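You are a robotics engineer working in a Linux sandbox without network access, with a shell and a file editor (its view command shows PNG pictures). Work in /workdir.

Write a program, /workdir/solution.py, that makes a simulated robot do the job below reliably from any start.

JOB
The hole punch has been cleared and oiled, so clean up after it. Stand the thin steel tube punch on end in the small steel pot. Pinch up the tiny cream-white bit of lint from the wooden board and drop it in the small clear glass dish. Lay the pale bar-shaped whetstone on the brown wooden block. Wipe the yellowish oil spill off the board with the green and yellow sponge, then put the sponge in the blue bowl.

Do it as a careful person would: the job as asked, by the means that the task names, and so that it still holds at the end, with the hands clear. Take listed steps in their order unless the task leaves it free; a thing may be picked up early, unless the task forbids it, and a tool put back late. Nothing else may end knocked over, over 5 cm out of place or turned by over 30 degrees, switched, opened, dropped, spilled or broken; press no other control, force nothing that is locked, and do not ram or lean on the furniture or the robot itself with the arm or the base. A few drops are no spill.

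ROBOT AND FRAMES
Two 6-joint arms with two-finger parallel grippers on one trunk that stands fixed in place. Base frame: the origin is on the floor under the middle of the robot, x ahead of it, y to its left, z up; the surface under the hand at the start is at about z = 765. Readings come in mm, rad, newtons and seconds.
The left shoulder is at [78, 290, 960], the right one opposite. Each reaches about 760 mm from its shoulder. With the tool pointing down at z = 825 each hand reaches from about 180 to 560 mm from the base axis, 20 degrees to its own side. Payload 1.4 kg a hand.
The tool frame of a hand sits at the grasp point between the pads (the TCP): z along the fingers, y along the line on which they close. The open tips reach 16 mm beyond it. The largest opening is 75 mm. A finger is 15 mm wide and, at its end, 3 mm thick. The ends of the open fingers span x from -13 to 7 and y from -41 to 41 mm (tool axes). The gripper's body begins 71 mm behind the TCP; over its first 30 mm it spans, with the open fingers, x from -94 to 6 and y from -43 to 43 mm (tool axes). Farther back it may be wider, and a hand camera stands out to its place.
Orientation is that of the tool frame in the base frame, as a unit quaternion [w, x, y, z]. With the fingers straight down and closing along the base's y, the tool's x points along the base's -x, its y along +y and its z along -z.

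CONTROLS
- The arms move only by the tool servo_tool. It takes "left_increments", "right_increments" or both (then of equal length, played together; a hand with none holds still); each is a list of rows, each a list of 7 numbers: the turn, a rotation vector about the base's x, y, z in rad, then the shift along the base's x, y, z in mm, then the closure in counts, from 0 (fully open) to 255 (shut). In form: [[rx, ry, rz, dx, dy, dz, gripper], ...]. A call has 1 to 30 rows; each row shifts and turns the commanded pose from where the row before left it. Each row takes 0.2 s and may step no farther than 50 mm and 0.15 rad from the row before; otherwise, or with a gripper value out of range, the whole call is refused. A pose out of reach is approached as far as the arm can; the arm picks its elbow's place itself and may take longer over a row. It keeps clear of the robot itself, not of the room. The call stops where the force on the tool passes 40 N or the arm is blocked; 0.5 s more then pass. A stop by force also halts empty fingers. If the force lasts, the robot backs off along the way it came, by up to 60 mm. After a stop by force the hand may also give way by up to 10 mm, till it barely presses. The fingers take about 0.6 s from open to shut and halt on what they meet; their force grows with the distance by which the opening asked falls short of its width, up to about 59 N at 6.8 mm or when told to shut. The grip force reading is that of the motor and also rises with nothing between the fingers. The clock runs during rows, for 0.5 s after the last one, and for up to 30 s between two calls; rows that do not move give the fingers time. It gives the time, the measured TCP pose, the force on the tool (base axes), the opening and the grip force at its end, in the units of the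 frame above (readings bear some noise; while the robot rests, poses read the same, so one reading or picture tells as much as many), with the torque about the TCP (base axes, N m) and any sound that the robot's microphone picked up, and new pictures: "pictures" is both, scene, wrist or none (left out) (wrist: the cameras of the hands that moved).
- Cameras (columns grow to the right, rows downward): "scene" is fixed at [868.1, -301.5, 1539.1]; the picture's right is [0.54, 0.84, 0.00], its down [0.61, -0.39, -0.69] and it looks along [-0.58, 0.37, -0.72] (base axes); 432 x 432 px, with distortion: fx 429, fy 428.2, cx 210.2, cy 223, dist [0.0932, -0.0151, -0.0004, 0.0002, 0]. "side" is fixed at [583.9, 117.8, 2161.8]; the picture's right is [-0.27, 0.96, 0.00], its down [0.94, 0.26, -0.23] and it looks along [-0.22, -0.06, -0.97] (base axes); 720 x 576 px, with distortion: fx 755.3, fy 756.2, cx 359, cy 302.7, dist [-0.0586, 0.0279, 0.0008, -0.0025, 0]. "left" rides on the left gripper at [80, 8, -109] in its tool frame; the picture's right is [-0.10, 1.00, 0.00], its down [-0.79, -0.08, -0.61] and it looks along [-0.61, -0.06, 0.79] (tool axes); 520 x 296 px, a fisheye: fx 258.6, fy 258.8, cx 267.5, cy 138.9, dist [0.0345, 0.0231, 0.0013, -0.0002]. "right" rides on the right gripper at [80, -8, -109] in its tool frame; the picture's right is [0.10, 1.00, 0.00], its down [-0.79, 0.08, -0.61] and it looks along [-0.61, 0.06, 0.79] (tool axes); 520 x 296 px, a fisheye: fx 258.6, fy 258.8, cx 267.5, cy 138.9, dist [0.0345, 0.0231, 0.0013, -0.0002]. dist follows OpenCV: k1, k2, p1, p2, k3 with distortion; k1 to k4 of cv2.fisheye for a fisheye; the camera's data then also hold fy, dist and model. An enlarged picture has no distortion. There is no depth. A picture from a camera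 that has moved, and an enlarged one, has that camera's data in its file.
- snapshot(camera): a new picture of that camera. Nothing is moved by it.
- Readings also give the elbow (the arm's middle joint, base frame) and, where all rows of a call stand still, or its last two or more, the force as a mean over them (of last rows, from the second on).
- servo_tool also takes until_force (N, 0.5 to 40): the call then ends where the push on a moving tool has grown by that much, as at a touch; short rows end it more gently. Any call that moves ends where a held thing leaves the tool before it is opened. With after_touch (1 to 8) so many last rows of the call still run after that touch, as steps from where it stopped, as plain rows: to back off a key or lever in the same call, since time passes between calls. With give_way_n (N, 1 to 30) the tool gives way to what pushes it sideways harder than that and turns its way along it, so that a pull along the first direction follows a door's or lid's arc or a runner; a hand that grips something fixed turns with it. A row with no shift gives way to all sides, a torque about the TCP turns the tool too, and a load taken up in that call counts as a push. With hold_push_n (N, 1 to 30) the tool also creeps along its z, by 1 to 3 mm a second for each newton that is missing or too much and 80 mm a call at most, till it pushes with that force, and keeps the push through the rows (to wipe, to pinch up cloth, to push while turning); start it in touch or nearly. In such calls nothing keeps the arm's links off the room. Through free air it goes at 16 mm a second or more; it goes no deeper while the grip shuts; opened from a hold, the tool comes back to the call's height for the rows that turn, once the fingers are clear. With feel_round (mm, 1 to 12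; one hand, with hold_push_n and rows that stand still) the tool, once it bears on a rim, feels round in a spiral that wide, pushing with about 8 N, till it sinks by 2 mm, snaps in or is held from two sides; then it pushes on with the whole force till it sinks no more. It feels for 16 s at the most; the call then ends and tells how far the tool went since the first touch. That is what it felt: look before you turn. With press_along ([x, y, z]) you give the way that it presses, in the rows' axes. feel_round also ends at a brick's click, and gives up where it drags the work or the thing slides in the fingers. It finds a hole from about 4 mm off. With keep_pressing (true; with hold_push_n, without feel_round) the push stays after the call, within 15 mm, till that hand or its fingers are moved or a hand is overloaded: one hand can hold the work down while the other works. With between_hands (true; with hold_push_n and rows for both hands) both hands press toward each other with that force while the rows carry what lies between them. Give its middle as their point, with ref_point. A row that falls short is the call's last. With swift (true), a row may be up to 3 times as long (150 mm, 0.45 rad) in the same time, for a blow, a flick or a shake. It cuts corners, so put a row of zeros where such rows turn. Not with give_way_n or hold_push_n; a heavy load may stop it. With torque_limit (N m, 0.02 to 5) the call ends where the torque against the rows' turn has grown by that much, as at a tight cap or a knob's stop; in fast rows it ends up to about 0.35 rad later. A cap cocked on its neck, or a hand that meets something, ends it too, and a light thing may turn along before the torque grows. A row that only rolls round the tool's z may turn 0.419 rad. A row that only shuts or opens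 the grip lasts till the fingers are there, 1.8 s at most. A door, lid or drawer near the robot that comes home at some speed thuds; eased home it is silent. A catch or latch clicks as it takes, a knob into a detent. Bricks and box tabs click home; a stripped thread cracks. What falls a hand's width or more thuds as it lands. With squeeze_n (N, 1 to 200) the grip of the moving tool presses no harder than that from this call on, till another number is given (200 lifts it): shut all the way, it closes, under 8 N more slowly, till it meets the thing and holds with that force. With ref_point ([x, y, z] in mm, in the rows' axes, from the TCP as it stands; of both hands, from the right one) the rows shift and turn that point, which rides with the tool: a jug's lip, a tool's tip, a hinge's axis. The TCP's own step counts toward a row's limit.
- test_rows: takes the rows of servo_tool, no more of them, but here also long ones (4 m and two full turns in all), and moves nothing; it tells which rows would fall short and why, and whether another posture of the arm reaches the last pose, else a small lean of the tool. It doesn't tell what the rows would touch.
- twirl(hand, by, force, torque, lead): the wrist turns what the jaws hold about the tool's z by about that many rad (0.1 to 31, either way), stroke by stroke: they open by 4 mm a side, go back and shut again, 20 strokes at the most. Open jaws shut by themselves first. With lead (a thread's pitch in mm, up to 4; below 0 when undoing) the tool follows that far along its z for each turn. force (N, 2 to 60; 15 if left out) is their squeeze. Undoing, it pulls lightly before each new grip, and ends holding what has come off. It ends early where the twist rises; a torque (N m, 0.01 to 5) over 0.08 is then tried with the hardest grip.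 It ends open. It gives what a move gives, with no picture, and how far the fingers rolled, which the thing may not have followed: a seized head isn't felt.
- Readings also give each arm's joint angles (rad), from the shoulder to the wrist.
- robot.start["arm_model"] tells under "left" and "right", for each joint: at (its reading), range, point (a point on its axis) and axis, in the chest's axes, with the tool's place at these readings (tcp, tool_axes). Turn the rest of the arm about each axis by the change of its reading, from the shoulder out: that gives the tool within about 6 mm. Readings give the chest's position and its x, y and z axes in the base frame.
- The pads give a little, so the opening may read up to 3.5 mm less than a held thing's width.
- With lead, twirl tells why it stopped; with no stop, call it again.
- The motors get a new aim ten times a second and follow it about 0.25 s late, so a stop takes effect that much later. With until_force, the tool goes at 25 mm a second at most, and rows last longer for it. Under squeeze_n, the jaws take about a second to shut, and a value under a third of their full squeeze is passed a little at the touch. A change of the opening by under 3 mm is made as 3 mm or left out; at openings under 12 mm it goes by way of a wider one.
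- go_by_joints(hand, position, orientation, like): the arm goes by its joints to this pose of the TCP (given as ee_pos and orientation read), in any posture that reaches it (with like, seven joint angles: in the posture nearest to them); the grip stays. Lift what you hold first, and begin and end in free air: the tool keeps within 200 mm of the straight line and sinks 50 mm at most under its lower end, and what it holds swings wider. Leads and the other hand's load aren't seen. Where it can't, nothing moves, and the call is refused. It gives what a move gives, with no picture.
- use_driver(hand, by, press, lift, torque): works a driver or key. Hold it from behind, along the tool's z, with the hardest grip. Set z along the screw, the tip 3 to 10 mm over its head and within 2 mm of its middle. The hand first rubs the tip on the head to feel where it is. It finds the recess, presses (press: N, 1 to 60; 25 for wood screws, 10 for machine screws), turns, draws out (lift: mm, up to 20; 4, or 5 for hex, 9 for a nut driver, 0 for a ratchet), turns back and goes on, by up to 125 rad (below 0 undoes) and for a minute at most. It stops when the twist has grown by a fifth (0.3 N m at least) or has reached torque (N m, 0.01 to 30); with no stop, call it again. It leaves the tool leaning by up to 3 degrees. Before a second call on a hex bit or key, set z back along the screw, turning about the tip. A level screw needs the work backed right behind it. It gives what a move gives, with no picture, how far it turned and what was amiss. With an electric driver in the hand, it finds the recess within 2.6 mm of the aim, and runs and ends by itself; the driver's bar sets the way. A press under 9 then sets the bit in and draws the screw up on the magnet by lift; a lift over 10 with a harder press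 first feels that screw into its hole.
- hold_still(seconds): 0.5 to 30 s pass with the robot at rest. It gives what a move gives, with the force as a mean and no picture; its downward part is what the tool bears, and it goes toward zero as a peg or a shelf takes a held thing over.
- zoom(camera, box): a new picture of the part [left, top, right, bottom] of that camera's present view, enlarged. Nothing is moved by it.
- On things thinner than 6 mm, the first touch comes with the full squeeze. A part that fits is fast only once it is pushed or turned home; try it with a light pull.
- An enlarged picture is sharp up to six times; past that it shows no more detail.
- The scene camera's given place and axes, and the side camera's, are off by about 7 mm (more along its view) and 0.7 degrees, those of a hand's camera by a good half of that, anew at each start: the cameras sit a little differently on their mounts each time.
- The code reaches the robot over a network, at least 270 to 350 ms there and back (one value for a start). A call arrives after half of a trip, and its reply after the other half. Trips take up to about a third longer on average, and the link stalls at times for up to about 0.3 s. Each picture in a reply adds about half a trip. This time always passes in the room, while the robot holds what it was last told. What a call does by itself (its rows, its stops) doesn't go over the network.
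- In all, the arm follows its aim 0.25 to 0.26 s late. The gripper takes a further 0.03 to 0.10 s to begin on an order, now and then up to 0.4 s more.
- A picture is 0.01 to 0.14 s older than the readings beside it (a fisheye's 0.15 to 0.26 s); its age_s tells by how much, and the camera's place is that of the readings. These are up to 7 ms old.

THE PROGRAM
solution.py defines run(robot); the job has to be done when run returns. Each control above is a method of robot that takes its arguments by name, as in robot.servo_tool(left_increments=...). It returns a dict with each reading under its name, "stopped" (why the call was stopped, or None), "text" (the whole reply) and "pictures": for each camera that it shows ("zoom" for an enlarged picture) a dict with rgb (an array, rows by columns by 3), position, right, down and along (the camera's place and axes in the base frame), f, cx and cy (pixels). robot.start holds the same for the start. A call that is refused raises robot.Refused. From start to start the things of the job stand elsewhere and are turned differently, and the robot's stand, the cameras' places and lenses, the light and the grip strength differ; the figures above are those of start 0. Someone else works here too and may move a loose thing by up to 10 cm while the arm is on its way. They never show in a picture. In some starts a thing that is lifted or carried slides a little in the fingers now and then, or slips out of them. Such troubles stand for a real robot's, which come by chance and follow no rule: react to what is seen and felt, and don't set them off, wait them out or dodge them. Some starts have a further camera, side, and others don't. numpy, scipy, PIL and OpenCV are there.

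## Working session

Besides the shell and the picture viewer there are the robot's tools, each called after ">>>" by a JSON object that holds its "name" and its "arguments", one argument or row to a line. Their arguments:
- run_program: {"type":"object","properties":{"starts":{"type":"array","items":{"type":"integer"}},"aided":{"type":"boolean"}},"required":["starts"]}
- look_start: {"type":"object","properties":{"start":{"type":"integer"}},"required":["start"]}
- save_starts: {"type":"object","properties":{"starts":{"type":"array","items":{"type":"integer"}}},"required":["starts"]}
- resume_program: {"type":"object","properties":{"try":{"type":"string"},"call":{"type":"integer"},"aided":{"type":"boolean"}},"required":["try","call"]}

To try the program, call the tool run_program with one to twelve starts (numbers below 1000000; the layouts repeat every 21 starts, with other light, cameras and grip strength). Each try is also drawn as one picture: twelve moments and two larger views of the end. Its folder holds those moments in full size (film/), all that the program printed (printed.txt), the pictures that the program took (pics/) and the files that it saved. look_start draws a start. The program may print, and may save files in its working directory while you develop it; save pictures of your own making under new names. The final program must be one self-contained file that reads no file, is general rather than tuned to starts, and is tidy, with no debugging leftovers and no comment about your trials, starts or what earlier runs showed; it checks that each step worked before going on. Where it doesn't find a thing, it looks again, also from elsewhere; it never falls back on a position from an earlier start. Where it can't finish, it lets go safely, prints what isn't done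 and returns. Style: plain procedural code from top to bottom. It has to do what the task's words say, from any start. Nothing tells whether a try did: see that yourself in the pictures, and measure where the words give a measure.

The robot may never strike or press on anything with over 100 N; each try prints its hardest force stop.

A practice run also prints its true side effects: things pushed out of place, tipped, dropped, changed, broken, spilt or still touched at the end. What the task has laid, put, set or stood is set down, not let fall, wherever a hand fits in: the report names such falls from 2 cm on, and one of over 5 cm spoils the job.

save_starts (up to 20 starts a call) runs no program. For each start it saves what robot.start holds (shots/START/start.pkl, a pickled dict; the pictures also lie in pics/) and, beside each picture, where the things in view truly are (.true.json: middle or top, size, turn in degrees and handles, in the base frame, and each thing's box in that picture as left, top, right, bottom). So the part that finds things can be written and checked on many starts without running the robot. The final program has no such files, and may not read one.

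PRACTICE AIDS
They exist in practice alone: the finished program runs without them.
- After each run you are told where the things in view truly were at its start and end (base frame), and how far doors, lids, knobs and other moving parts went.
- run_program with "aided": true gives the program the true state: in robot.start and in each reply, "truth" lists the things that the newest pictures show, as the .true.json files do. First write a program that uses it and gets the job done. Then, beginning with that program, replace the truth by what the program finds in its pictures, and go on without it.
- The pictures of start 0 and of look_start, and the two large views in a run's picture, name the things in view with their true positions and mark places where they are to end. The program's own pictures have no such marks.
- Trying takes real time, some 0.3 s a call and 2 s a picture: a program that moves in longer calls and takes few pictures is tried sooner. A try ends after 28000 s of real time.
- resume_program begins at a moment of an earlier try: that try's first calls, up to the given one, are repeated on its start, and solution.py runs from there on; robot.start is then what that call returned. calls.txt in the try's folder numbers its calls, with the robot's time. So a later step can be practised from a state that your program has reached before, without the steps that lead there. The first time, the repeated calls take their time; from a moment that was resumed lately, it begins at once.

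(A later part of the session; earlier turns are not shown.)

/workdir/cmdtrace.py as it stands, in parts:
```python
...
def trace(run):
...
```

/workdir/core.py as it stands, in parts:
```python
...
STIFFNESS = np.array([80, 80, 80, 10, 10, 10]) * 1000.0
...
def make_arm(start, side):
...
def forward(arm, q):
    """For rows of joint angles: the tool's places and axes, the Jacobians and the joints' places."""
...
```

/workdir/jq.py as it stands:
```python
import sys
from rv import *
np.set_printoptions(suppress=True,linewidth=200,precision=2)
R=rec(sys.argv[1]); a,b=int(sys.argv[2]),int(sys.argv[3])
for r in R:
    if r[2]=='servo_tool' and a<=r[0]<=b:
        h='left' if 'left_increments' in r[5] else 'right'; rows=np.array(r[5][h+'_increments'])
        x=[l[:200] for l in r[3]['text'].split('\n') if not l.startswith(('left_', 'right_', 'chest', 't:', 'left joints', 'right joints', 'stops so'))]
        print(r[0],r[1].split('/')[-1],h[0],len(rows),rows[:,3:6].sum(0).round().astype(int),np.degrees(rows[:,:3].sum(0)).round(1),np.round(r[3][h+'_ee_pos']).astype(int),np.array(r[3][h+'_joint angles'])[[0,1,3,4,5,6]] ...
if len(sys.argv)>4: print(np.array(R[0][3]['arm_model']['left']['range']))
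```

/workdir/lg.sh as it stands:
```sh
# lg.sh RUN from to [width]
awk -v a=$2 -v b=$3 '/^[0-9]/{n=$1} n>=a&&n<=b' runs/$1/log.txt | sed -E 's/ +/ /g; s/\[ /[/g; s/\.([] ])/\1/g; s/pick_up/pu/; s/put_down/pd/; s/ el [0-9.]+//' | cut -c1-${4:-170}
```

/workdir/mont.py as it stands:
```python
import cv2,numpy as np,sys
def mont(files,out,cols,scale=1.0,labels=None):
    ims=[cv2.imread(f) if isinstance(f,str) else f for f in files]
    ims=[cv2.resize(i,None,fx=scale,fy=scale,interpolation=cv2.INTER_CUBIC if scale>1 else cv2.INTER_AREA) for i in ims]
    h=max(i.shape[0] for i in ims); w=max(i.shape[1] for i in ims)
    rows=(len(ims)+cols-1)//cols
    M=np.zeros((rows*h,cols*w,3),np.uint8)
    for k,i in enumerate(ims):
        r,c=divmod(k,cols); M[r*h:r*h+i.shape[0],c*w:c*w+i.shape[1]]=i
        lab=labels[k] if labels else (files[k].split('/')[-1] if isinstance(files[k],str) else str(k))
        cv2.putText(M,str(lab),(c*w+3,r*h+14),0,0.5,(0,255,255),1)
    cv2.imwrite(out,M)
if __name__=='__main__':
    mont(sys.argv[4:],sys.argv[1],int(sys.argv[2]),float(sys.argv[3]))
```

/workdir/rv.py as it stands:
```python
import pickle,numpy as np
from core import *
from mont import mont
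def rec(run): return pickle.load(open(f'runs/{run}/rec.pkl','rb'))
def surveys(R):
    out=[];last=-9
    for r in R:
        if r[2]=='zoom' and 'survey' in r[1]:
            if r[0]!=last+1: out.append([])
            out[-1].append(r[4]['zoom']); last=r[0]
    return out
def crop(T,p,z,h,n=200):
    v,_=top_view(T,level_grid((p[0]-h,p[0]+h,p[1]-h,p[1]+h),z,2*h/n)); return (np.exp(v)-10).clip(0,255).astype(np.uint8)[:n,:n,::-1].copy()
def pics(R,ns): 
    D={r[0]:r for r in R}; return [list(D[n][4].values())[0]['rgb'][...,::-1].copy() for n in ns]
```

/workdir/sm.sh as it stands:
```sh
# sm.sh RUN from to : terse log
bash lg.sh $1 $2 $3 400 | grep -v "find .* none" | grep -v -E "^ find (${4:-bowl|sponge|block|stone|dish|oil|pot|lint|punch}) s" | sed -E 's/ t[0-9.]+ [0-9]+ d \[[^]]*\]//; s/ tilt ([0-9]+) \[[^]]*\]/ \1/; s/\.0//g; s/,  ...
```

```bash
cd /workdir; cp core.py solution.py; cat > d12.py <<'E'
from cmdtrace import *
import glob,os
np.set_printoptions(suppress=True,linewidth=200,precision=0)
for d in sorted(glob.glob('runs/00[89]_start*')):
    run=os.path.basename(d); last={}; D={'left':[],'right':[]}; bad={'left':0,'right':0}
    for r,h,off,ang,dq,miss,q in trace(run):
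        if 'hold_push_n' in r[5]: bad[h]=1
        w=r[3][h+'_width']; heavy=28<w<36 and 'wipe' not in r[1] and ('put_down' in r[1] or 'lift' in r[1])
        if h in last and not bad[h] and not r[3]['stopped'] and not heavy and r[3][h+'_ee_pos'][2]>805 and 'grip' not in r[1]: D[h].append(np.r_[q-last[h],dq])
        last[h]=q
    for h in D:
        A=np.array(D[h]); o=[]
        for j in range(6):
            p=A[A[:,j]>0.015,6+j]; m=A[A[:,j]<-0.015,6+j]
            o.append(f'{1000*np.median(m):.0f}/{1000*np.median(p):.0f}±{1000*np.r_[p-np.median(p),m-np.median(m)].std():.0f}' if len(p)>1 and len(m)>1 else '-')
        print(run[4:],h[0],len(A),'  '.join(o))
E
python3 d12.py
```

```text
start0 l 15 -  -15/6±13  -3/11±7  -7/3±14  -9/9±3  -7/-5±2
start0 r 17 -3/9±3  2/11±8  -2/14±6  -14/-5±8  -1/-1±5  -4/1±3
start4 l 33 -7/1±3  -12/11±13  -4/11±11  -10/5±17  -7/-2±2  -8/-3±5
start4 r 9 -  -2/14±10  -8/-0±8  -2/13±6  3/8±3  -
start2 l 7 -  -  -12/3±3  -7/-1±3  -  -
start2 r 35 -3/5±5  -7/19±9  -17/1±8  -6/5±9  -6/6±5  -7/4±5
start30 l 35 -5/-8±3  -7/16±12  -1/0±14  -13/-4±6  -  -5/-8±7
start30 r 79 -3/3±9  -3/14±22  -8/6±12  4/5±26  -2/-14±11  -2/-2±19
start31 l 10 -5/1±3  -15/12±4  -7/4±7  -3/4±4  -  -
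start31 r 27 -5/1±2  -12/12±11  -10/-0±12  -3/9±6  -4/2±6  -3/-7±5
start33 l 7 -  -  -15/-5±2  -3/4±3  -  -
start33 r 29 2/3±3  -12/10±8  -5/8±8  -9/10±8  -7/5±6  -1/4±6
start36 l 25 -0/4±5  6/11±26  -8/-1±44  -3/43±57  2/-1±8  9/-4±10
start36 r 11 -6/3±2  -11/9±8  -2/9±4  -9/5±3  -  -
start39 l 41 -3/9±6  -7/17±14  -9/-1±13  -6/12±31  -4/2±8  -2/2±8
start39 r 11 -  -16/9±10  -9/3±6  -2/12±4  -  -1/8±3
```

```bash
cd /workdir; python3 jq.py 009_start30 304 304;  cat > solution.py <<'E'
import numpy as np
from scipy.spatial.transform import Rotation as Ro
def run(robot):
    h='right'
    S={'p':np.array(robot.start[h+'_ee_pos'])}
    S['c']=S['p']+[-13,-9,-35]
    def go(tag,*segs):
        rows=[]
        for d,n in segs: rows+=[[*(np.array(d,float)/n).tolist(),255]]*n
        r=robot.servo_tool(right_increments=rows)
        p=np.array(r[h+'_ee_pos']); S['c']=S['c']+np.array(rows)[:,3:6].sum(0)
        z=[(t['centre'][2],t.get('tilt')) for t in r.get('truth') or [] if t['name']=='whetstone']
        print(tag,'mv',(p-S['p']).round().astype(int),'lag',round(np.linalg.norm(S['c']-p)),z,'t',r['t'],(r['stopped'] or '')[:17])
        S['p']=p
        if r['stopped']: S['c']=p.copy()
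        return r['stopped']
    W=np.array([0.088,-0.125,0,22,15,60]); U=np.array([0,0,0,0,0,1.])
    go('lift+relax',(W+U*65+[0.05,-0.07,0,13,9,0],9),(U*0,2),(U*-20,1))
    for i in range(3): go('up',(U*10,2))
    for i in range(3): go('down',(U*-20,2))
    for i in range(3): go('down',(U*-8,2))
    go('unload',(-W,6))
    go('small lift',(W*0.8,6))
    go('more',(U*8,2))
    go('more',(U*8,2))
    go('more',(U*8,2))
    go('more',(U*8,2))
    go('big',(W*0.8+U*40,4))
    for i in range(3): go('in',(np.array([0,0,0,-6,-4,0.]),2))
    for i in range(3): go('up',(U*10,2))
E
```

```text
304 lift r 9 [22 15 93] [ 6.  -7.9 -1. ] [553  68 820] [0.71 1.01 1.11 0.28 1.95 0.51] [-0.1  0.3 -0. ] STOP
```

>>> {"name": "resume_program", "arguments": {
  "try": "009_start30",
  "call": 303,
  "aided": true
}}

```text
start 30: the program ran to its end; ended at 553 s after 23 calls; force stops 0; side effects: whetstone is still touched; sponge was laid on the spill, not wiped over it; picture: runs/011_start30/film.png
truly, at the start (base frame, mm): fine hole punch middle [368.0, -290.0, 768.0], turned 64.0 degrees; tool pot middle [611.0, -233.0, 793.0], turned -69.0 degrees; glass dish middle [500.0, -37.0, 774.0], turned -90.0 degrees; whetstone middle [599.0, 80.0, 788.0], turned 0.0 degrees; burnishing block middle [613.0, -115.0, 776.0], turned -144.0 degrees; sponge middle [352.0, 279.0, 781.0]; water bowl middle [598.0, 275.0, 793.0], turned -159.0 degrees; cobbler's hammer middle [501.0, -448.0, 778.0], turned 46.0 degrees; looped strap middle [604.0, -332.0, 774.0], its own corners [[254.0, -258.0, 761.0], [485.0, -631.0, 791.0], [766.0, -377.0, 765.0], [755.0, -215.0, 766.0]], 96% lying open; steel rule middle [584.0, 398.0, 762.0], turned 14.0 degrees
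truly, at the end (base frame, mm): fine hole punch middle [368.0, -290.0, 768.0], turned 64.0 degrees; tool pot middle [611.0, -233.0, 793.0], turned -69.0 degrees; bit of lint middle [487.0, -12.0, 767.0], turned -111.0 degrees; glass dish middle [500.0, -37.0, 774.0], turned -90.0 degrees; whetstone middle [544.0, 41.0, 793.0], turned 6.0 degrees; burnishing block middle [613.0, -115.0, 776.0], turned -144.0 degrees; sponge middle [352.0, 279.0, 781.0]; water bowl middle [598.0, 275.0, 793.0], turned -159.0 degrees; short skewer middle [750.0, 0.0, 766.0], turned -90.0 degrees; oily skewer middle [720.0, -100.0, 766.0], turned -90.0 degrees; leather scrap middle [740.0, 160.0, 766.0], turned -90.0 degrees; lighter middle [720.0, 250.0, 770.0], turned -90.0 degrees; leather strap middle [895.0, 99.0, 762.0], its own corners [[786.0, 492.0, 765.0], [925.0, -306.0, 761.0], [947.0, -16.0, 761.0], [881.0, 289.0, 761.0]], 100% lying open; steel rule middle [584.0, 398.0, 762.0], turned 14.0 degrees; leather strap middle [908.0, 58.0, 764.0], its own corners [[839.0, 55.0, 770.0], [835.0, 9.0, 772.0], [927.0, -383.0, 766.0], [998.0, 494.0, 766.0]], 100% lying open; brown paper middle [420.0, 751.0, 769.0], its own corners [[348.0, 810.0, 774.0], [388.0, 676.0, 780.0], [478.0, 687.0, 785.0], [463.0, 835.0, 774.0]], 100% lying open
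lift+relax mv [16 11 41] lag 30 [(822.0, 4)] t 520.5 
up mv [-17 -10 -30] lag 74 [(796.0, 2)] t 522.4 stopped in row 2 
up mv [-3 -3 -2] lag 13 [(794.0, 3)] t 523.6 
up mv [-1 -1  4] lag 18 [(798.0, 4)] t 525.0 
down mv [ 2  2 -5] lag 4 [(794.0, 3)] t 526.3 
down mv [ 5  4 -6] lag 12 [(788.0, 0)] t 527.6 
down mv [ 1  0 -3] lag 29 [(788.0, 0)] t 528.9 
down mv [5 2 0] lag 39 [(788.0, 0)] t 530.2 
down mv [2 1 0] lag 46 [(788.0, 0)] t 531.5 
down mv [ 4  2 -1] lag 55 [(788.0, 1)] t 532.8 
unload mv [ 4  5 -5] lag 118 [(788.0, 0)] t 534.9 
small lift mv [ 0 -1  5] lag 70 [(788.0, 0)] t 537.0 
more mv [0 0 1] lag 64 [(788.0, 0)] t 538.4 
more mv [0 0 0] lag 57 [(788.0, 1)] t 539.7 
more mv [0 0 1] lag 51 [(788.0, 1)] t 541.1 
more mv [ 0 -1  1] lag 45 [(788.0, 1)] t 542.5 
big mv [-18  -8   7] lag 48 [(796.0, 5)] t 544.8 stopped in row 4 
in mv [-2  0 -4] lag 7 [(790.0, 1)] t 546.1 
in mv [-6 -4 -2] lag 9 [(788.0, 0)] t 547.4 
in mv [-7 -5  0] lag 8 [(788.0, 0)] t 548.9 
up mv [-3 -2  1] lag 16 [(788.0, 1)] t 550.2 
up mv [-5 -4  1] lag 25 [(790.0, 2)] t 551.5 
up mv [-3 -5  3] lag 33 [(793.0, 4)] t 552.7
```

```bash
cd /workdir; cp core.py solution.py; bash sm.sh 009_start33 55 64 | grep -v register | cut -c1-125; n=$(grep -m1 "held thing" runs/009_start2/log.txt | cut -d' ' -f1); bash sm.sh 009_start2 $((n-6)) $((n+2)) | grep -v register | cut -c1-125; grep "TRUE.*lint" runs/009_start2/log.txt runs/009_start31/log.txt | cut -d: -f2 | sed -E 's/\[[0-9.]+, [0-9.]+\].*//; s/\.0//g; s/ +TRUE//' | tr '\n' ';' ; python3 - <<'E'
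from rv import *
R=rec('009_start30'); S=surveys(R)
print([r[3]['text'][:400] for r in R if r[0]==39])
ims=[crop(S[i][:len(S[0])],np.array([490,-25,0]),768,50,250) for i in (0,2)]
R=rec('009_start33'); S=surveys(R); ims+=[crop(S[2][:len(S[0])],np.array([505,-42,0]),772,50,250)]
mont(ims+[cv2.resize(p[40:200,180:340],(250,250)) for p in pics(rec('009_start30'),[37])],'v/a.png',4)
E
```

```text
55 pu/touch_down r p [353 7 781] [45 1 2] F [-2 -3 3] w 27.3 
56 pu/grip r p [355 6 781] [45 1 2] F [-1 -2 3] w 6.2 
 TRUE 56 lint [362 -1 770] yaw -92 18
57 pu/lift r p [349 1 797] [45 -1 2] F [1 -0 -2] w 6.2 
 TRUE 57 lint [357 -6 784] yaw -92 19 | to [363 -5 812] err [-6 -6 -20] 2
58 pu/lift r p [356 9 820] [45 2 2] F [6 5 -2] w 6.2 
 TRUE 58 lint [363 2 806] yaw -92 19 | to [363 -5 812] err [2 2 3] 0.6
59 pd/travel r p [491 -33 863] [30 21 2] F [-1 -0 -1] w 6.2 
 TRUE 59 lint [498 -36 849] yaw -107 28 | to [501 -45 855] err [-3 1 1] 0.5
62 pd/lower r p [498 -31 862] [30 23 2] F [1 0 1] w 6 
 TRUE 62 lint [504 -33 848] yaw -107 31 | to [501 -45 847] err [3 4 6] 1
63 pd/lower r p [495 -35 851] [29 22 2] F [9 5 0] w 6 
 TRUE 63 lint [500 -37 837] yaw -108 30 | to [501 -45 847] err [-2 0 -4] 0.1
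64 pd/lower r p [499 -34 839] [29 23 2] F [0 0 2] w 6 
 TRUE 64 lint [505 -36 825] yaw -108 32 | to [501 -45 819] err [3 1 11] 1
89 pu/lower r p [596 91 835] [-3 57 3] F [-4 -4 3] w 56 | to [598 70 827] err [1 -0 1] 0.5
90 pu/lower r p [595 92 814] [-4 57 3] F [7 7 -0] w 56 | to [598 70 811] err [-1 0 -5] 0.6
91 pu/lower r p [596 92 809] [-4 57 4] F [-1 -1 2] w 56 | to [598 70 797] err [1 1 5] 0.3
92 pu/grip r p [597 90 808] [-3 57 3] F [1 0 2] w 32.7 
93 pu/lift r p [594 89 824] [-4 57 4] F [-7 -7 -7] w 32.7 
 TRUE 93 stone [596 80 800] yaw -1 1 | to [598 68 834] err [-2 -1 -18] 0.6
94 pu/lift r p [616 104 915] [-18 63 19] F [1 -1 1] w 0 ['STOP 2 (right hand): the held thing left the tool']
 TRUE 94 stone [597 82 788] yaw -1 0 | to [598 68 834] err [21 15 71] 10
95 recover/let_go/grip r p [616 104 915] [-17 63 19] F [2 2 0] w 22 
96 recover/let_go r p [575 99 945] [-15 62 16] F [9 9 1] w 22 | to [579 82 946] err [-0 -3 -9] 1.3
 recover done
 6 lint [360, 0, 767] yaw -90 tilt 6 ; 57 lint [354, -7, 776] yaw -89 tilt 5 ; 58 lint [362, 1, 804] yaw -89 tilt 3 ; 59 lint [499, -34, 851] yaw -102 tilt 18 ; 60 lint [501, -33, 853] yaw -101 tilt 18 ; 62 lint [509, -33, 854] yaw -102 tilt 20 ; 63 lint [504, -36, 838] yaw -102 tilt 18 ; 64 lint [503, -37, 812] yaw -102 tilt 17 ; 65 lint [505, -37, 786] yaw -102 tilt 18 ; 66 lint [506, -36, 773] yaw -103 tilt 6 ; 6 lint [360, 0, 767] yaw -90 tilt 6 ; 72 lint [354, -6, 778] yaw -88 tilt 12 ; 73 lint [362, 3, 804] yaw -88 tilt 11 ; 74 lint [499, -39, 847] yaw -98 tilt 16 ; 76 lint [500, -38, 846] yaw -150 tilt 94 ; 77 lint [505, -35, 848] yaw -151 tilt 94 ; 78 lint [504, -35, 842] yaw -151 tilt 94 ; 79 lint [504, -35, 815] yaw -151 tilt 94 ; 80 lint [500, -39, 779] yaw -151 tilt 94 ; 81 lint [504, -41, 773] yaw 172 tilt 156 ;['t: 61.4\nleft_ee_pos: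 [208.0, 511.0, 961.3]\nleft_orientation: [0.113, -0.458, 0.879, 0.062]\nleft_contact_force: [0.1, 0.9, 0.6]\nleft_torque: [0.0, -0.02, -0.03]\nleft_width: 75.0\nleft_grasp_force: 0.0\nleft_joint angles: [-0.955, -0.126, 0.0, 2.004, 1.005, 1.578, 0.003]\nleft_elbow: [53.1, 289.1, 1222.1]\nright_ee_pos: [496.8, -19.2, 878.2]\nright_orientation: [0.146, -0.257, 0.953, 0.064]\nright_contact']
```

View /workdir/v/a.png

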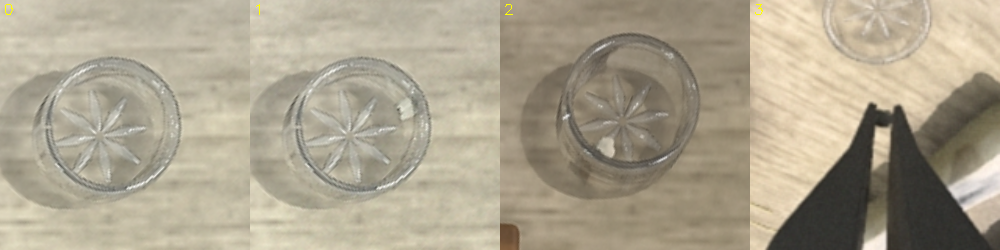

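```bash
cd /workdir; cat > solution.py <<'E'
import numpy as np
def run(robot):
    h='right'; S={'r':robot.start}
    def go(d,n,g,**k):
        r=robot.servo_tool(right_increments=[[0,0,0,*(np.array(d,float)/n).tolist(),g]]*n,**k); S['r']=r; return r
    def lint(r):
        for t in r.get('truth') or []:
            if t['name']=='bit of lint': S['l']=t
        return S.get('l')
    P=lambda: np.array(S['r'][h+'_ee_pos'])
    p0=P(); l0=np.array([360,0,767.])
    for sq in (6,200,12,3,6,200,12,3,6,200,12,3):
        t0=S['r']['t']; r=go([0,0,0],3,255,squeeze_n=sq); out=[f"sq{sq} {r['t']-t0:.1f}s w{r[h+'_width']} f{r[h+'_grasp_force']}"]
        r=go([0,0,28],3,255)
        for i in range(4):
            for d in ([0,25,0],[0,-25,0]): r=go(d,8,255)
            l=lint(r); out.append(f"w{r[h+'_width']} z{l['centre'][2]:.0f} t{l['tilt']} y{l['yaw']:.0f}")
        print(' | '.join(out))
        go((p0-P())+[0,0,-6],3,255); r=go([0,0,0],3,163); r=go([0,0,25],2,163)
        r=robot.snapshot(camera='right'); l=lint(r)
        tgt=p0+(np.array(l['centre'])-l0)*[1,1,0]
        for z in (10,5): go(tgt+[0,0,z]-P(),2,163)
        go(tgt+[0,0,-3]-P(),2,163)
E
```

```text
(no output)
```

>>> {"name": "resume_program", "arguments": {
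  "try": "009_start33",
  "call": 55,
  "aided": true
}}

```text
start 33: the program crashed; ended at 102 s after 4 calls; force stops 0; side effects: lint is still touched; sponge was laid on the spill, not wiped over it; picture: runs/012_start33/film.png
truly, at the start (base frame, mm): fine hole punch middle [368.0, -290.0, 768.0], turned 64.0 degrees; tool pot middle [605.0, -279.0, 790.0], turned 108.0 degrees; glass dish middle [500.0, -37.0, 774.0], turned -90.0 degrees; whetstone middle [599.0, 80.0, 788.0], turned 0.0 degrees; burnishing block middle [583.0, -142.0, 776.0], turned -92.0 degrees; sponge middle [356.0, 220.0, 781.0]; water bowl middle [561.0, 251.0, 793.0], turned -24.0 degrees; stitched belt middle [415.0, -520.0, 775.0], its own corners [[394.0, -34.0, 766.0], [350.0, -1016.0, 770.0], [466.0, -793.0, 779.0], [429.0, -366.0, 766.0]], 100% lying open; cobbler's hammer middle [501.0, -448.0, 778.0], turned 46.0 degrees; belt blank middle [488.0, -615.0, 734.0], its own corners [[911.0, -614.0, 771.0], [273.0, -616.0, 758.0], [276.0, -535.0, 464.0], [912.0, -632.0, 772.0]], 100% lying open; belt blank middle [494.0, -607.0, 728.0], its own corners [[847.0, -580.0, 768.0], [247.0, -585.0, 436.0], [266.0, -633.0, 751.0], [936.0, -604.0, 770.0]], 100% lying open; belt blank middle [509.0, -572.0, 726.0], its own corners [[627.0, -539.0, 781.0], [461.0, -604.0, 797.0], [289.0, -529.0, 424.0], [961.0, -578.0, 764.0]], 100% lying open; belt blank middle [506.0, -609.0, 737.0], its own corners [[919.0, -587.0, 766.0], [295.0, -559.0, 505.0], [295.0, -577.0, 502.0], [679.0, -624.0, 767.0]], 100% lying open; belt blank middle [499.0, -634.0, 731.0], its own corners [[925.0, -622.0, 770.0], [276.0, -528.0, 482.0], [269.0, -627.0, 671.0], [808.0, -656.0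, 767.0]], 100% lying open; belt blank middle [500.0, -612.0, 722.0], its own corners [[941.0, -607.0, 768.0], [284.0, -499.0, 433.0], [284.0, -516.0, 427.0], [942.0, -624.0, 762.0]], 100% lying open; belt blank middle [474.0, -657.0, 721.0], its own corners [[900.0, -634.0, 773.0], [240.0, -617.0, 418.0], [245.0, -668.0, 715.0], [470.0, -681.0, 779.0]], 100% lying open
truly, at the end (base frame, mm): fine hole punch middle [622.0, -279.0, 807.0], turned 2.0 degrees; tool pot middle [605.0, -279.0, 790.0], turned 108.0 degrees; bit of lint middle [355.0, -2.0, 778.0], turned -89.0 degrees; glass dish middle [500.0, -37.0, 774.0], turned -90.0 degrees; whetstone middle [599.0, 80.0, 788.0], turned 0.0 degrees; burnishing block middle [583.0, -142.0, 776.0], turned -92.0 degrees; sponge middle [356.0, 220.0, 781.0]; water bowl middle [561.0, 251.0, 793.0], turned -24.0 degrees; brown paper middle [420.0, 751.0, 769.0], its own corners [[348.0, 810.0, 774.0], [388.0, 676.0, 780.0], [478.0, 687.0, 785.0], [463.0, 835.0, 774.0]], 100% lying open; oily skewer middle [720.0, -100.0, 766.0], turned -90.0 degrees; short skewer middle [750.0, 0.0, 766.0], turned -90.0 degrees; looped strap middle [609.0, -333.0, 773.0], its own corners [[260.0, -255.0, 763.0], [485.0, -631.0, 791.0], [766.0, -378.0, 765.0], [767.0, -213.0, 766.0]], 96% lying open; leather scrap middle [740.0, 160.0, 766.0], turned -90.0 degrees; cobbler's hammer middle [501.0, -448.0, 778.0], turned 46.0 degrees; lighter middle [720.0, 250.0, 770.0], turned -90.0 degrees
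Traceback (most recent call last):
  File "solution.py", line 17, in run
    l=lint(r); out.append(f"w{r[h+'_width']} z{l['centre'][2]:.0f} t{l['tilt']} y{l['yaw']:.0f}")
                                               ~^^^^^^^^^^
TypeError: 'NoneType' object is not subscriptable
```

```bash
cd /workdir; python3 - <<'E'
s=open('solution.py').read()
s=s.replace("    p0=P();","    S['l']=dict(centre=[360,0,767],tilt=-1,yaw=0); lint(robot.snapshot(camera='right'))\n    p0=P();")
s=s.replace("r=go([0,0,28],3,255)","r=go([0,0,28],3,255); lint(robot.snapshot(camera='right'))")
open('solution.py','w').write(s)
E
```

```text
(no output)
```

>>> {"name": "resume_program", "arguments": {
  "try": "009_start33",
  "call": 55,
  "aided": true
}}

```text
start 33: the program ran to its end; ended at 495 s after 217 calls; force stops 0; side effects: sponge was laid on the spill, not wiped over it; picture: runs/013_start33/film.png
truly, at the start (base frame, mm): fine hole punch middle [368.0, -290.0, 768.0], turned 64.0 degrees; tool pot middle [605.0, -279.0, 790.0], turned 108.0 degrees; glass dish middle [500.0, -37.0, 774.0], turned -90.0 degrees; whetstone middle [599.0, 80.0, 788.0], turned 0.0 degrees; burnishing block middle [583.0, -142.0, 776.0], turned -92.0 degrees; sponge middle [356.0, 220.0, 781.0]; water bowl middle [561.0, 251.0, 793.0], turned -24.0 degrees; stitched belt middle [415.0, -520.0, 775.0], its own corners [[394.0, -34.0, 766.0], [350.0, -1016.0, 770.0], [466.0, -793.0, 779.0], [429.0, -366.0, 766.0]], 100% lying open; cobbler's hammer middle [501.0, -448.0, 778.0], turned 46.0 degrees; belt blank middle [488.0, -615.0, 734.0], its own corners [[911.0, -614.0, 771.0], [273.0, -616.0, 758.0], [276.0, -535.0, 464.0], [912.0, -632.0, 772.0]], 100%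 lying open; belt blank middle [494.0, -607.0, 728.0], its own corners [[847.0, -580.0, 768.0], [247.0, -585.0, 436.0], [266.0, -633.0, 751.0], [936.0, -604.0, 770.0]], 100% lying open; belt blank middle [509.0, -572.0, 726.0], its own corners [[627.0, -539.0, 781.0], [461.0, -604.0, 797.0], [289.0, -529.0, 424.0], [961.0, -578.0, 764.0]], 100% lying open; belt blank middle [506.0, -609.0, 737.0], its own corners [[919.0, -587.0, 766.0], [295.0, -559.0, 505.0], [295.0, -577.0, 502.0], [679.0, -624.0, 767.0]], 100% lying open; belt blank middle [499.0, -634.0, 731.0], its own corners [[925.0, -622.0, 770.0], [276.0, -528.0, 482.0], [269.0, -627.0, 671.0], [808.0, -656.0, 767.0]], 100% lying open; belt blank middle [500.0, -612.0, 722.0], its own corners [[941.0, -607.0, 768.0], [284.0, -499.0, 433.0], [284.0, -516.0, 427.0], [942.0, -624.0, 762.0]], 100% lying open; belt blank middle [474.0, -657.0, 721.0], its own corners [[900.0, -634.0, 773.0], [240.0, -617.0, 418.0], [245.0, -668.0, 715.0], [470.0, -681.0, 779.0]], 100% lying open
truly, at the end (base frame, mm): fine hole punch middle [622.0, -279.0, 807.0], turned 2.0 degrees; tool pot middle [605.0, -279.0, 790.0], turned 108.0 degrees; bit of lint middle [356.0, 5.0, 767.0], turned -26.0 degrees; glass dish middle [500.0, -37.0, 774.0], turned -90.0 degrees; whetstone middle [599.0, 80.0, 788.0], turned 0.0 degrees; burnishing block middle [583.0, -142.0, 776.0], turned -92.0 degrees; sponge middle [356.0, 220.0, 781.0]; water bowl middle [561.0, 251.0, 793.0], turned -24.0 degrees; brown paper middle [420.0, 751.0, 769.0], its own corners [[348.0, 810.0, 774.0], [388.0, 676.0, 780.0], [478.0, 687.0, 785.0], [463.0, 835.0, 774.0]], 100% lying open; oily skewer middle [720.0, -100.0, 766.0], turned -90.0 degrees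; short skewer middle [750.0, 0.0, 766.0], turned -90.0 degrees; leather scrap middle [740.0, 160.0, 766.0], turned -90.0 degrees; looped strap middle [609.0, -333.0, 773.0], its own corners [[260.0, -255.0, 763.0], [485.0, -631.0, 791.0], [766.0, -378.0, 765.0], [767.0, -213.0, 766.0]], 96% lying open; lighter middle [720.0, 250.0, 770.0], turned -90.0 degrees
sq6 3.2s w7.5 f4.8 | w0.0 z767 t6 y-5 | w0.0 z767 t6 y-5 | w0.0 z767 t6 y-5 | w0.0 z767 t6 y-5
sq200 1.7s w2.3 f57.0 | w2.3 z767 t6 y-10 | w2.3 z767 t6 y-10 | w2.3 z767 t6 y-10 | w2.3 z767 t6 y-10
sq12 2.7s w6.5 f22.1 | w0.0 z767 t6 y59 | w0.0 z767 t6 y59 | w0.0 z767 t6 y59 | w0.0 z767 t6 y59
sq3 3.2s w8.1 f6.0 | w8.1 z782 t11 y58 | w8.1 z783 t11 y58 | w8.1 z783 t11 y57 | w8.1 z782 t11 y57
sq6 2.8s w7.5 f36.7 | w7.5 z778 t6 y62 | w7.5 z779 t6 y62 | w7.5 z779 t6 y62 | w7.5 z778 t6 y62
sq200 1.8s w7.3 f56.8 | w7.3 z782 t7 y62 | w7.3 z782 t7 y62 | w7.3 z781 t7 y62 | w7.3 z782 t8 y62
sq12 2.9s w7.3 f36.3 | w7.3 z782 t5 y63 | w7.3 z782 t5 y63 | w7.3 z782 t5 y63 | w7.3 z782 t10 y64
sq3 2.9s w7.5 f31.0 | w7.5 z779 t6 y65 | w7.5 z779 t6 y65 | w7.5 z779 t6 y65 | w7.5 z779 t6 y65
sq6 2.8s w7.5 f24.8 | w7.5 z779 t6 y65 | w7.5 z779 t6 y65 | w7.5 z778 t6 y65 | w7.5 z779 t6 y65
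sq200 1.7s w7.0 f56.8 | w7.0 z781 t8 y65 | w7.0 z779 t9 y65 | w7.0 z780 t9 y65 | w7.0 z779 t9 y65
sq12 3.2s w6.2 f12.9 | w6.0 z781 t30 y92 | w6.0 z781 t30 y92 | w0.0 z767 t156 y-27 | w0.0 z767 t156 y-27
sq3 2.7s w6.2 f34.9 | w6.2 z780 t158 y-26 | w6.2 z780 t158 y-26 | w6.2 z779 t158 y-25 | w6.2 z779 t158 y-25
```

```bash
cd /workdir; cp core.py solution.py; python3 - <<'E'
from cmdtrace import *
np.set_printoptions(suppress=True,linewidth=200,precision=3)
for run in ('008_start0','009_start31','009_start36'):
    R=rec(run); arms={h:make_arm(R[0][3],h) for h in ('left','right')}; A=[];B=[]; stop=0
    for r,h,off,ang,dq,miss,q in trace(run):
        w=np.r_[r[3][h+'_contact_force'],1000*np.array(r[3][h+'_torque'])]
        est=-(forward(arms[h],q[None])[2][0].T@(w*[1,1,1,1,1,1]))/STIFFNESS
        if 'hold_push_n' in r[5]:
            print('wipe',dq,est,[l for l in r[3]['text'].split('\n') if not l.startswith(('left_','right_','chest','t:'))]); stop=1
        elif stop and stop<4: print('  after',dq,est); stop+=1
        elif not stop: A.append(dq);B.append(est)
    A,B=np.array(A),np.array(B); print(run,'slope',(A*B).sum(0)/(B*B).sum(0),'bias',(A-B).mean(0),'std',(A-B).std(0))
print([k for k in next(r for r in R if r[2]=='snapshot')[3]])
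E
```

```text
wipe [-0.021 -0.019  0.015  0.008  0.105 -0.027] [-0.021  0.032  0.03   0.057  0.12  -0.035] ["left joints allow a turn about the tool's z of: [2.269, -1.92]"]
  after [ 0.006 -0.048 -0.013  0.046  0.013  0.007] [ 0.005 -0.012 -0.019 -0.059 -0.013  0.008]
  after [ 0.004 -0.037 -0.022  0.047  0.01   0.008] [ 0.003 -0.005  0.005  0.065 -0.009  0.003]
  after [ 0.007 -0.023 -0.036  0.044 -0.004  0.004] [ 0.003 -0.005 -0.001  0.021 -0.023  0.011]
008_start0 slope [0.523 0.744 0.425 0.052 0.057 0.116] bias [ 0.001  0.001  0.008  0.014 -0.     0.   ] std [0.004 0.012 0.013 0.095 0.013 0.009]
wipe [ 0.034  0.02  -0.011 -0.028 -0.1    0.032] [ 0.03   0.026 -0.004 -0.133 -0.113  0.037] ["left joints allow a turn about the tool's z of: [2.269, -1.92]"]
  after [-0.003 -0.031 -0.014  0.03  -0.02  -0.   ] [ 0.001  0.002  0.005  0.03  -0.011 -0.004]
  after [-0.    -0.033 -0.027  0.038 -0.007 -0.   ] [ 0.    -0.02  -0.014 -0.016 -0.013  0.003]
  after [-0.001 -0.026 -0.021  0.048  0.001 -0.004] [ 0.001  0.003  0.023  0.169  0.004 -0.001]
wipe [-0.032 -0.009 -0.012  0.003  0.144 -0.035] [-0.034  0.025 -0.004 -0.13   0.151 -0.04 ] ["left joints allow a turn about the tool's z of: [1.92, -2.269]"]
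  after [ 0.008 -0.048 -0.033  0.072  0.019  0.008] [-0.001  0.001  0.016  0.106  0.007  0.005]
  after [ 0.006 -0.043 -0.049  0.076  0.006  0.007] [ 0.002 -0.017 -0.008  0.021  0.006  0.002]
  after [ 0.004 -0.032 -0.064  0.079 -0.002  0.009] [ 0.002 -0.012 -0.02  -0.083 -0.007  0.006]
009_start31 slope [0.294 0.899 0.433 0.08  0.123 0.222] bias [-0.002  0.003  0.002  0.028 -0.002  0.   ] std [0.005 0.012 0.015 0.103 0.017 0.009]
wipe [ 0.015  0.052 -0.079  0.076 -0.122  0.042] [ 0.022  0.024 -0.002 -0.106 -0.109  0.033] ["left joints allow a turn about the tool's z of: [2.269, -1.92]"]
  after [-0.012  0.013 -0.089  0.132 -0.024  0.009] [-0.004  0.004  0.019  0.11   0.009 -0.01 ]
  after [-0.009  0.02  -0.103  0.135 -0.019  0.009] [-0.004 -0.012 -0.005  0.02   0.003 -0.003]
  after [-0.01   0.026 -0.087  0.122 -0.006  0.013] [ 0.001  0.004  0.018  0.106  0.005 -0.006]
wipe [-0.026  0.034 -0.098  0.099  0.119 -0.007] [-0.024  0.024  0.005 -0.066  0.116 -0.03 ] ["left joints allow a turn about the tool's z of: [1.92, -2.269]"]
  after [ 0.004 -0.008 -0.104  0.158  0.012  0.031] [ 0.001 -0.004  0.004  0.036  0.002  0.007]
  after [ 0.     0.002 -0.124  0.173  0.009  0.03 ] [ 0.001 -0.012 -0.007  0.008  0.003  0.005]
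  after [-0.007  0.018 -0.132  0.162 -0.023  0.02 ] [ 0.003 -0.01  -0.016 -0.058 -0.015  0.007]
009_start36 slope [0.256 0.909 0.556 0.139 0.003 0.462] bias [ 0.001  0.011 -0.013  0.03   0.001  0.004] std [0.005 0.023 0.037 0.088 0.017 0.009]
['stopped', 'text', 'taken', 'truth']
```

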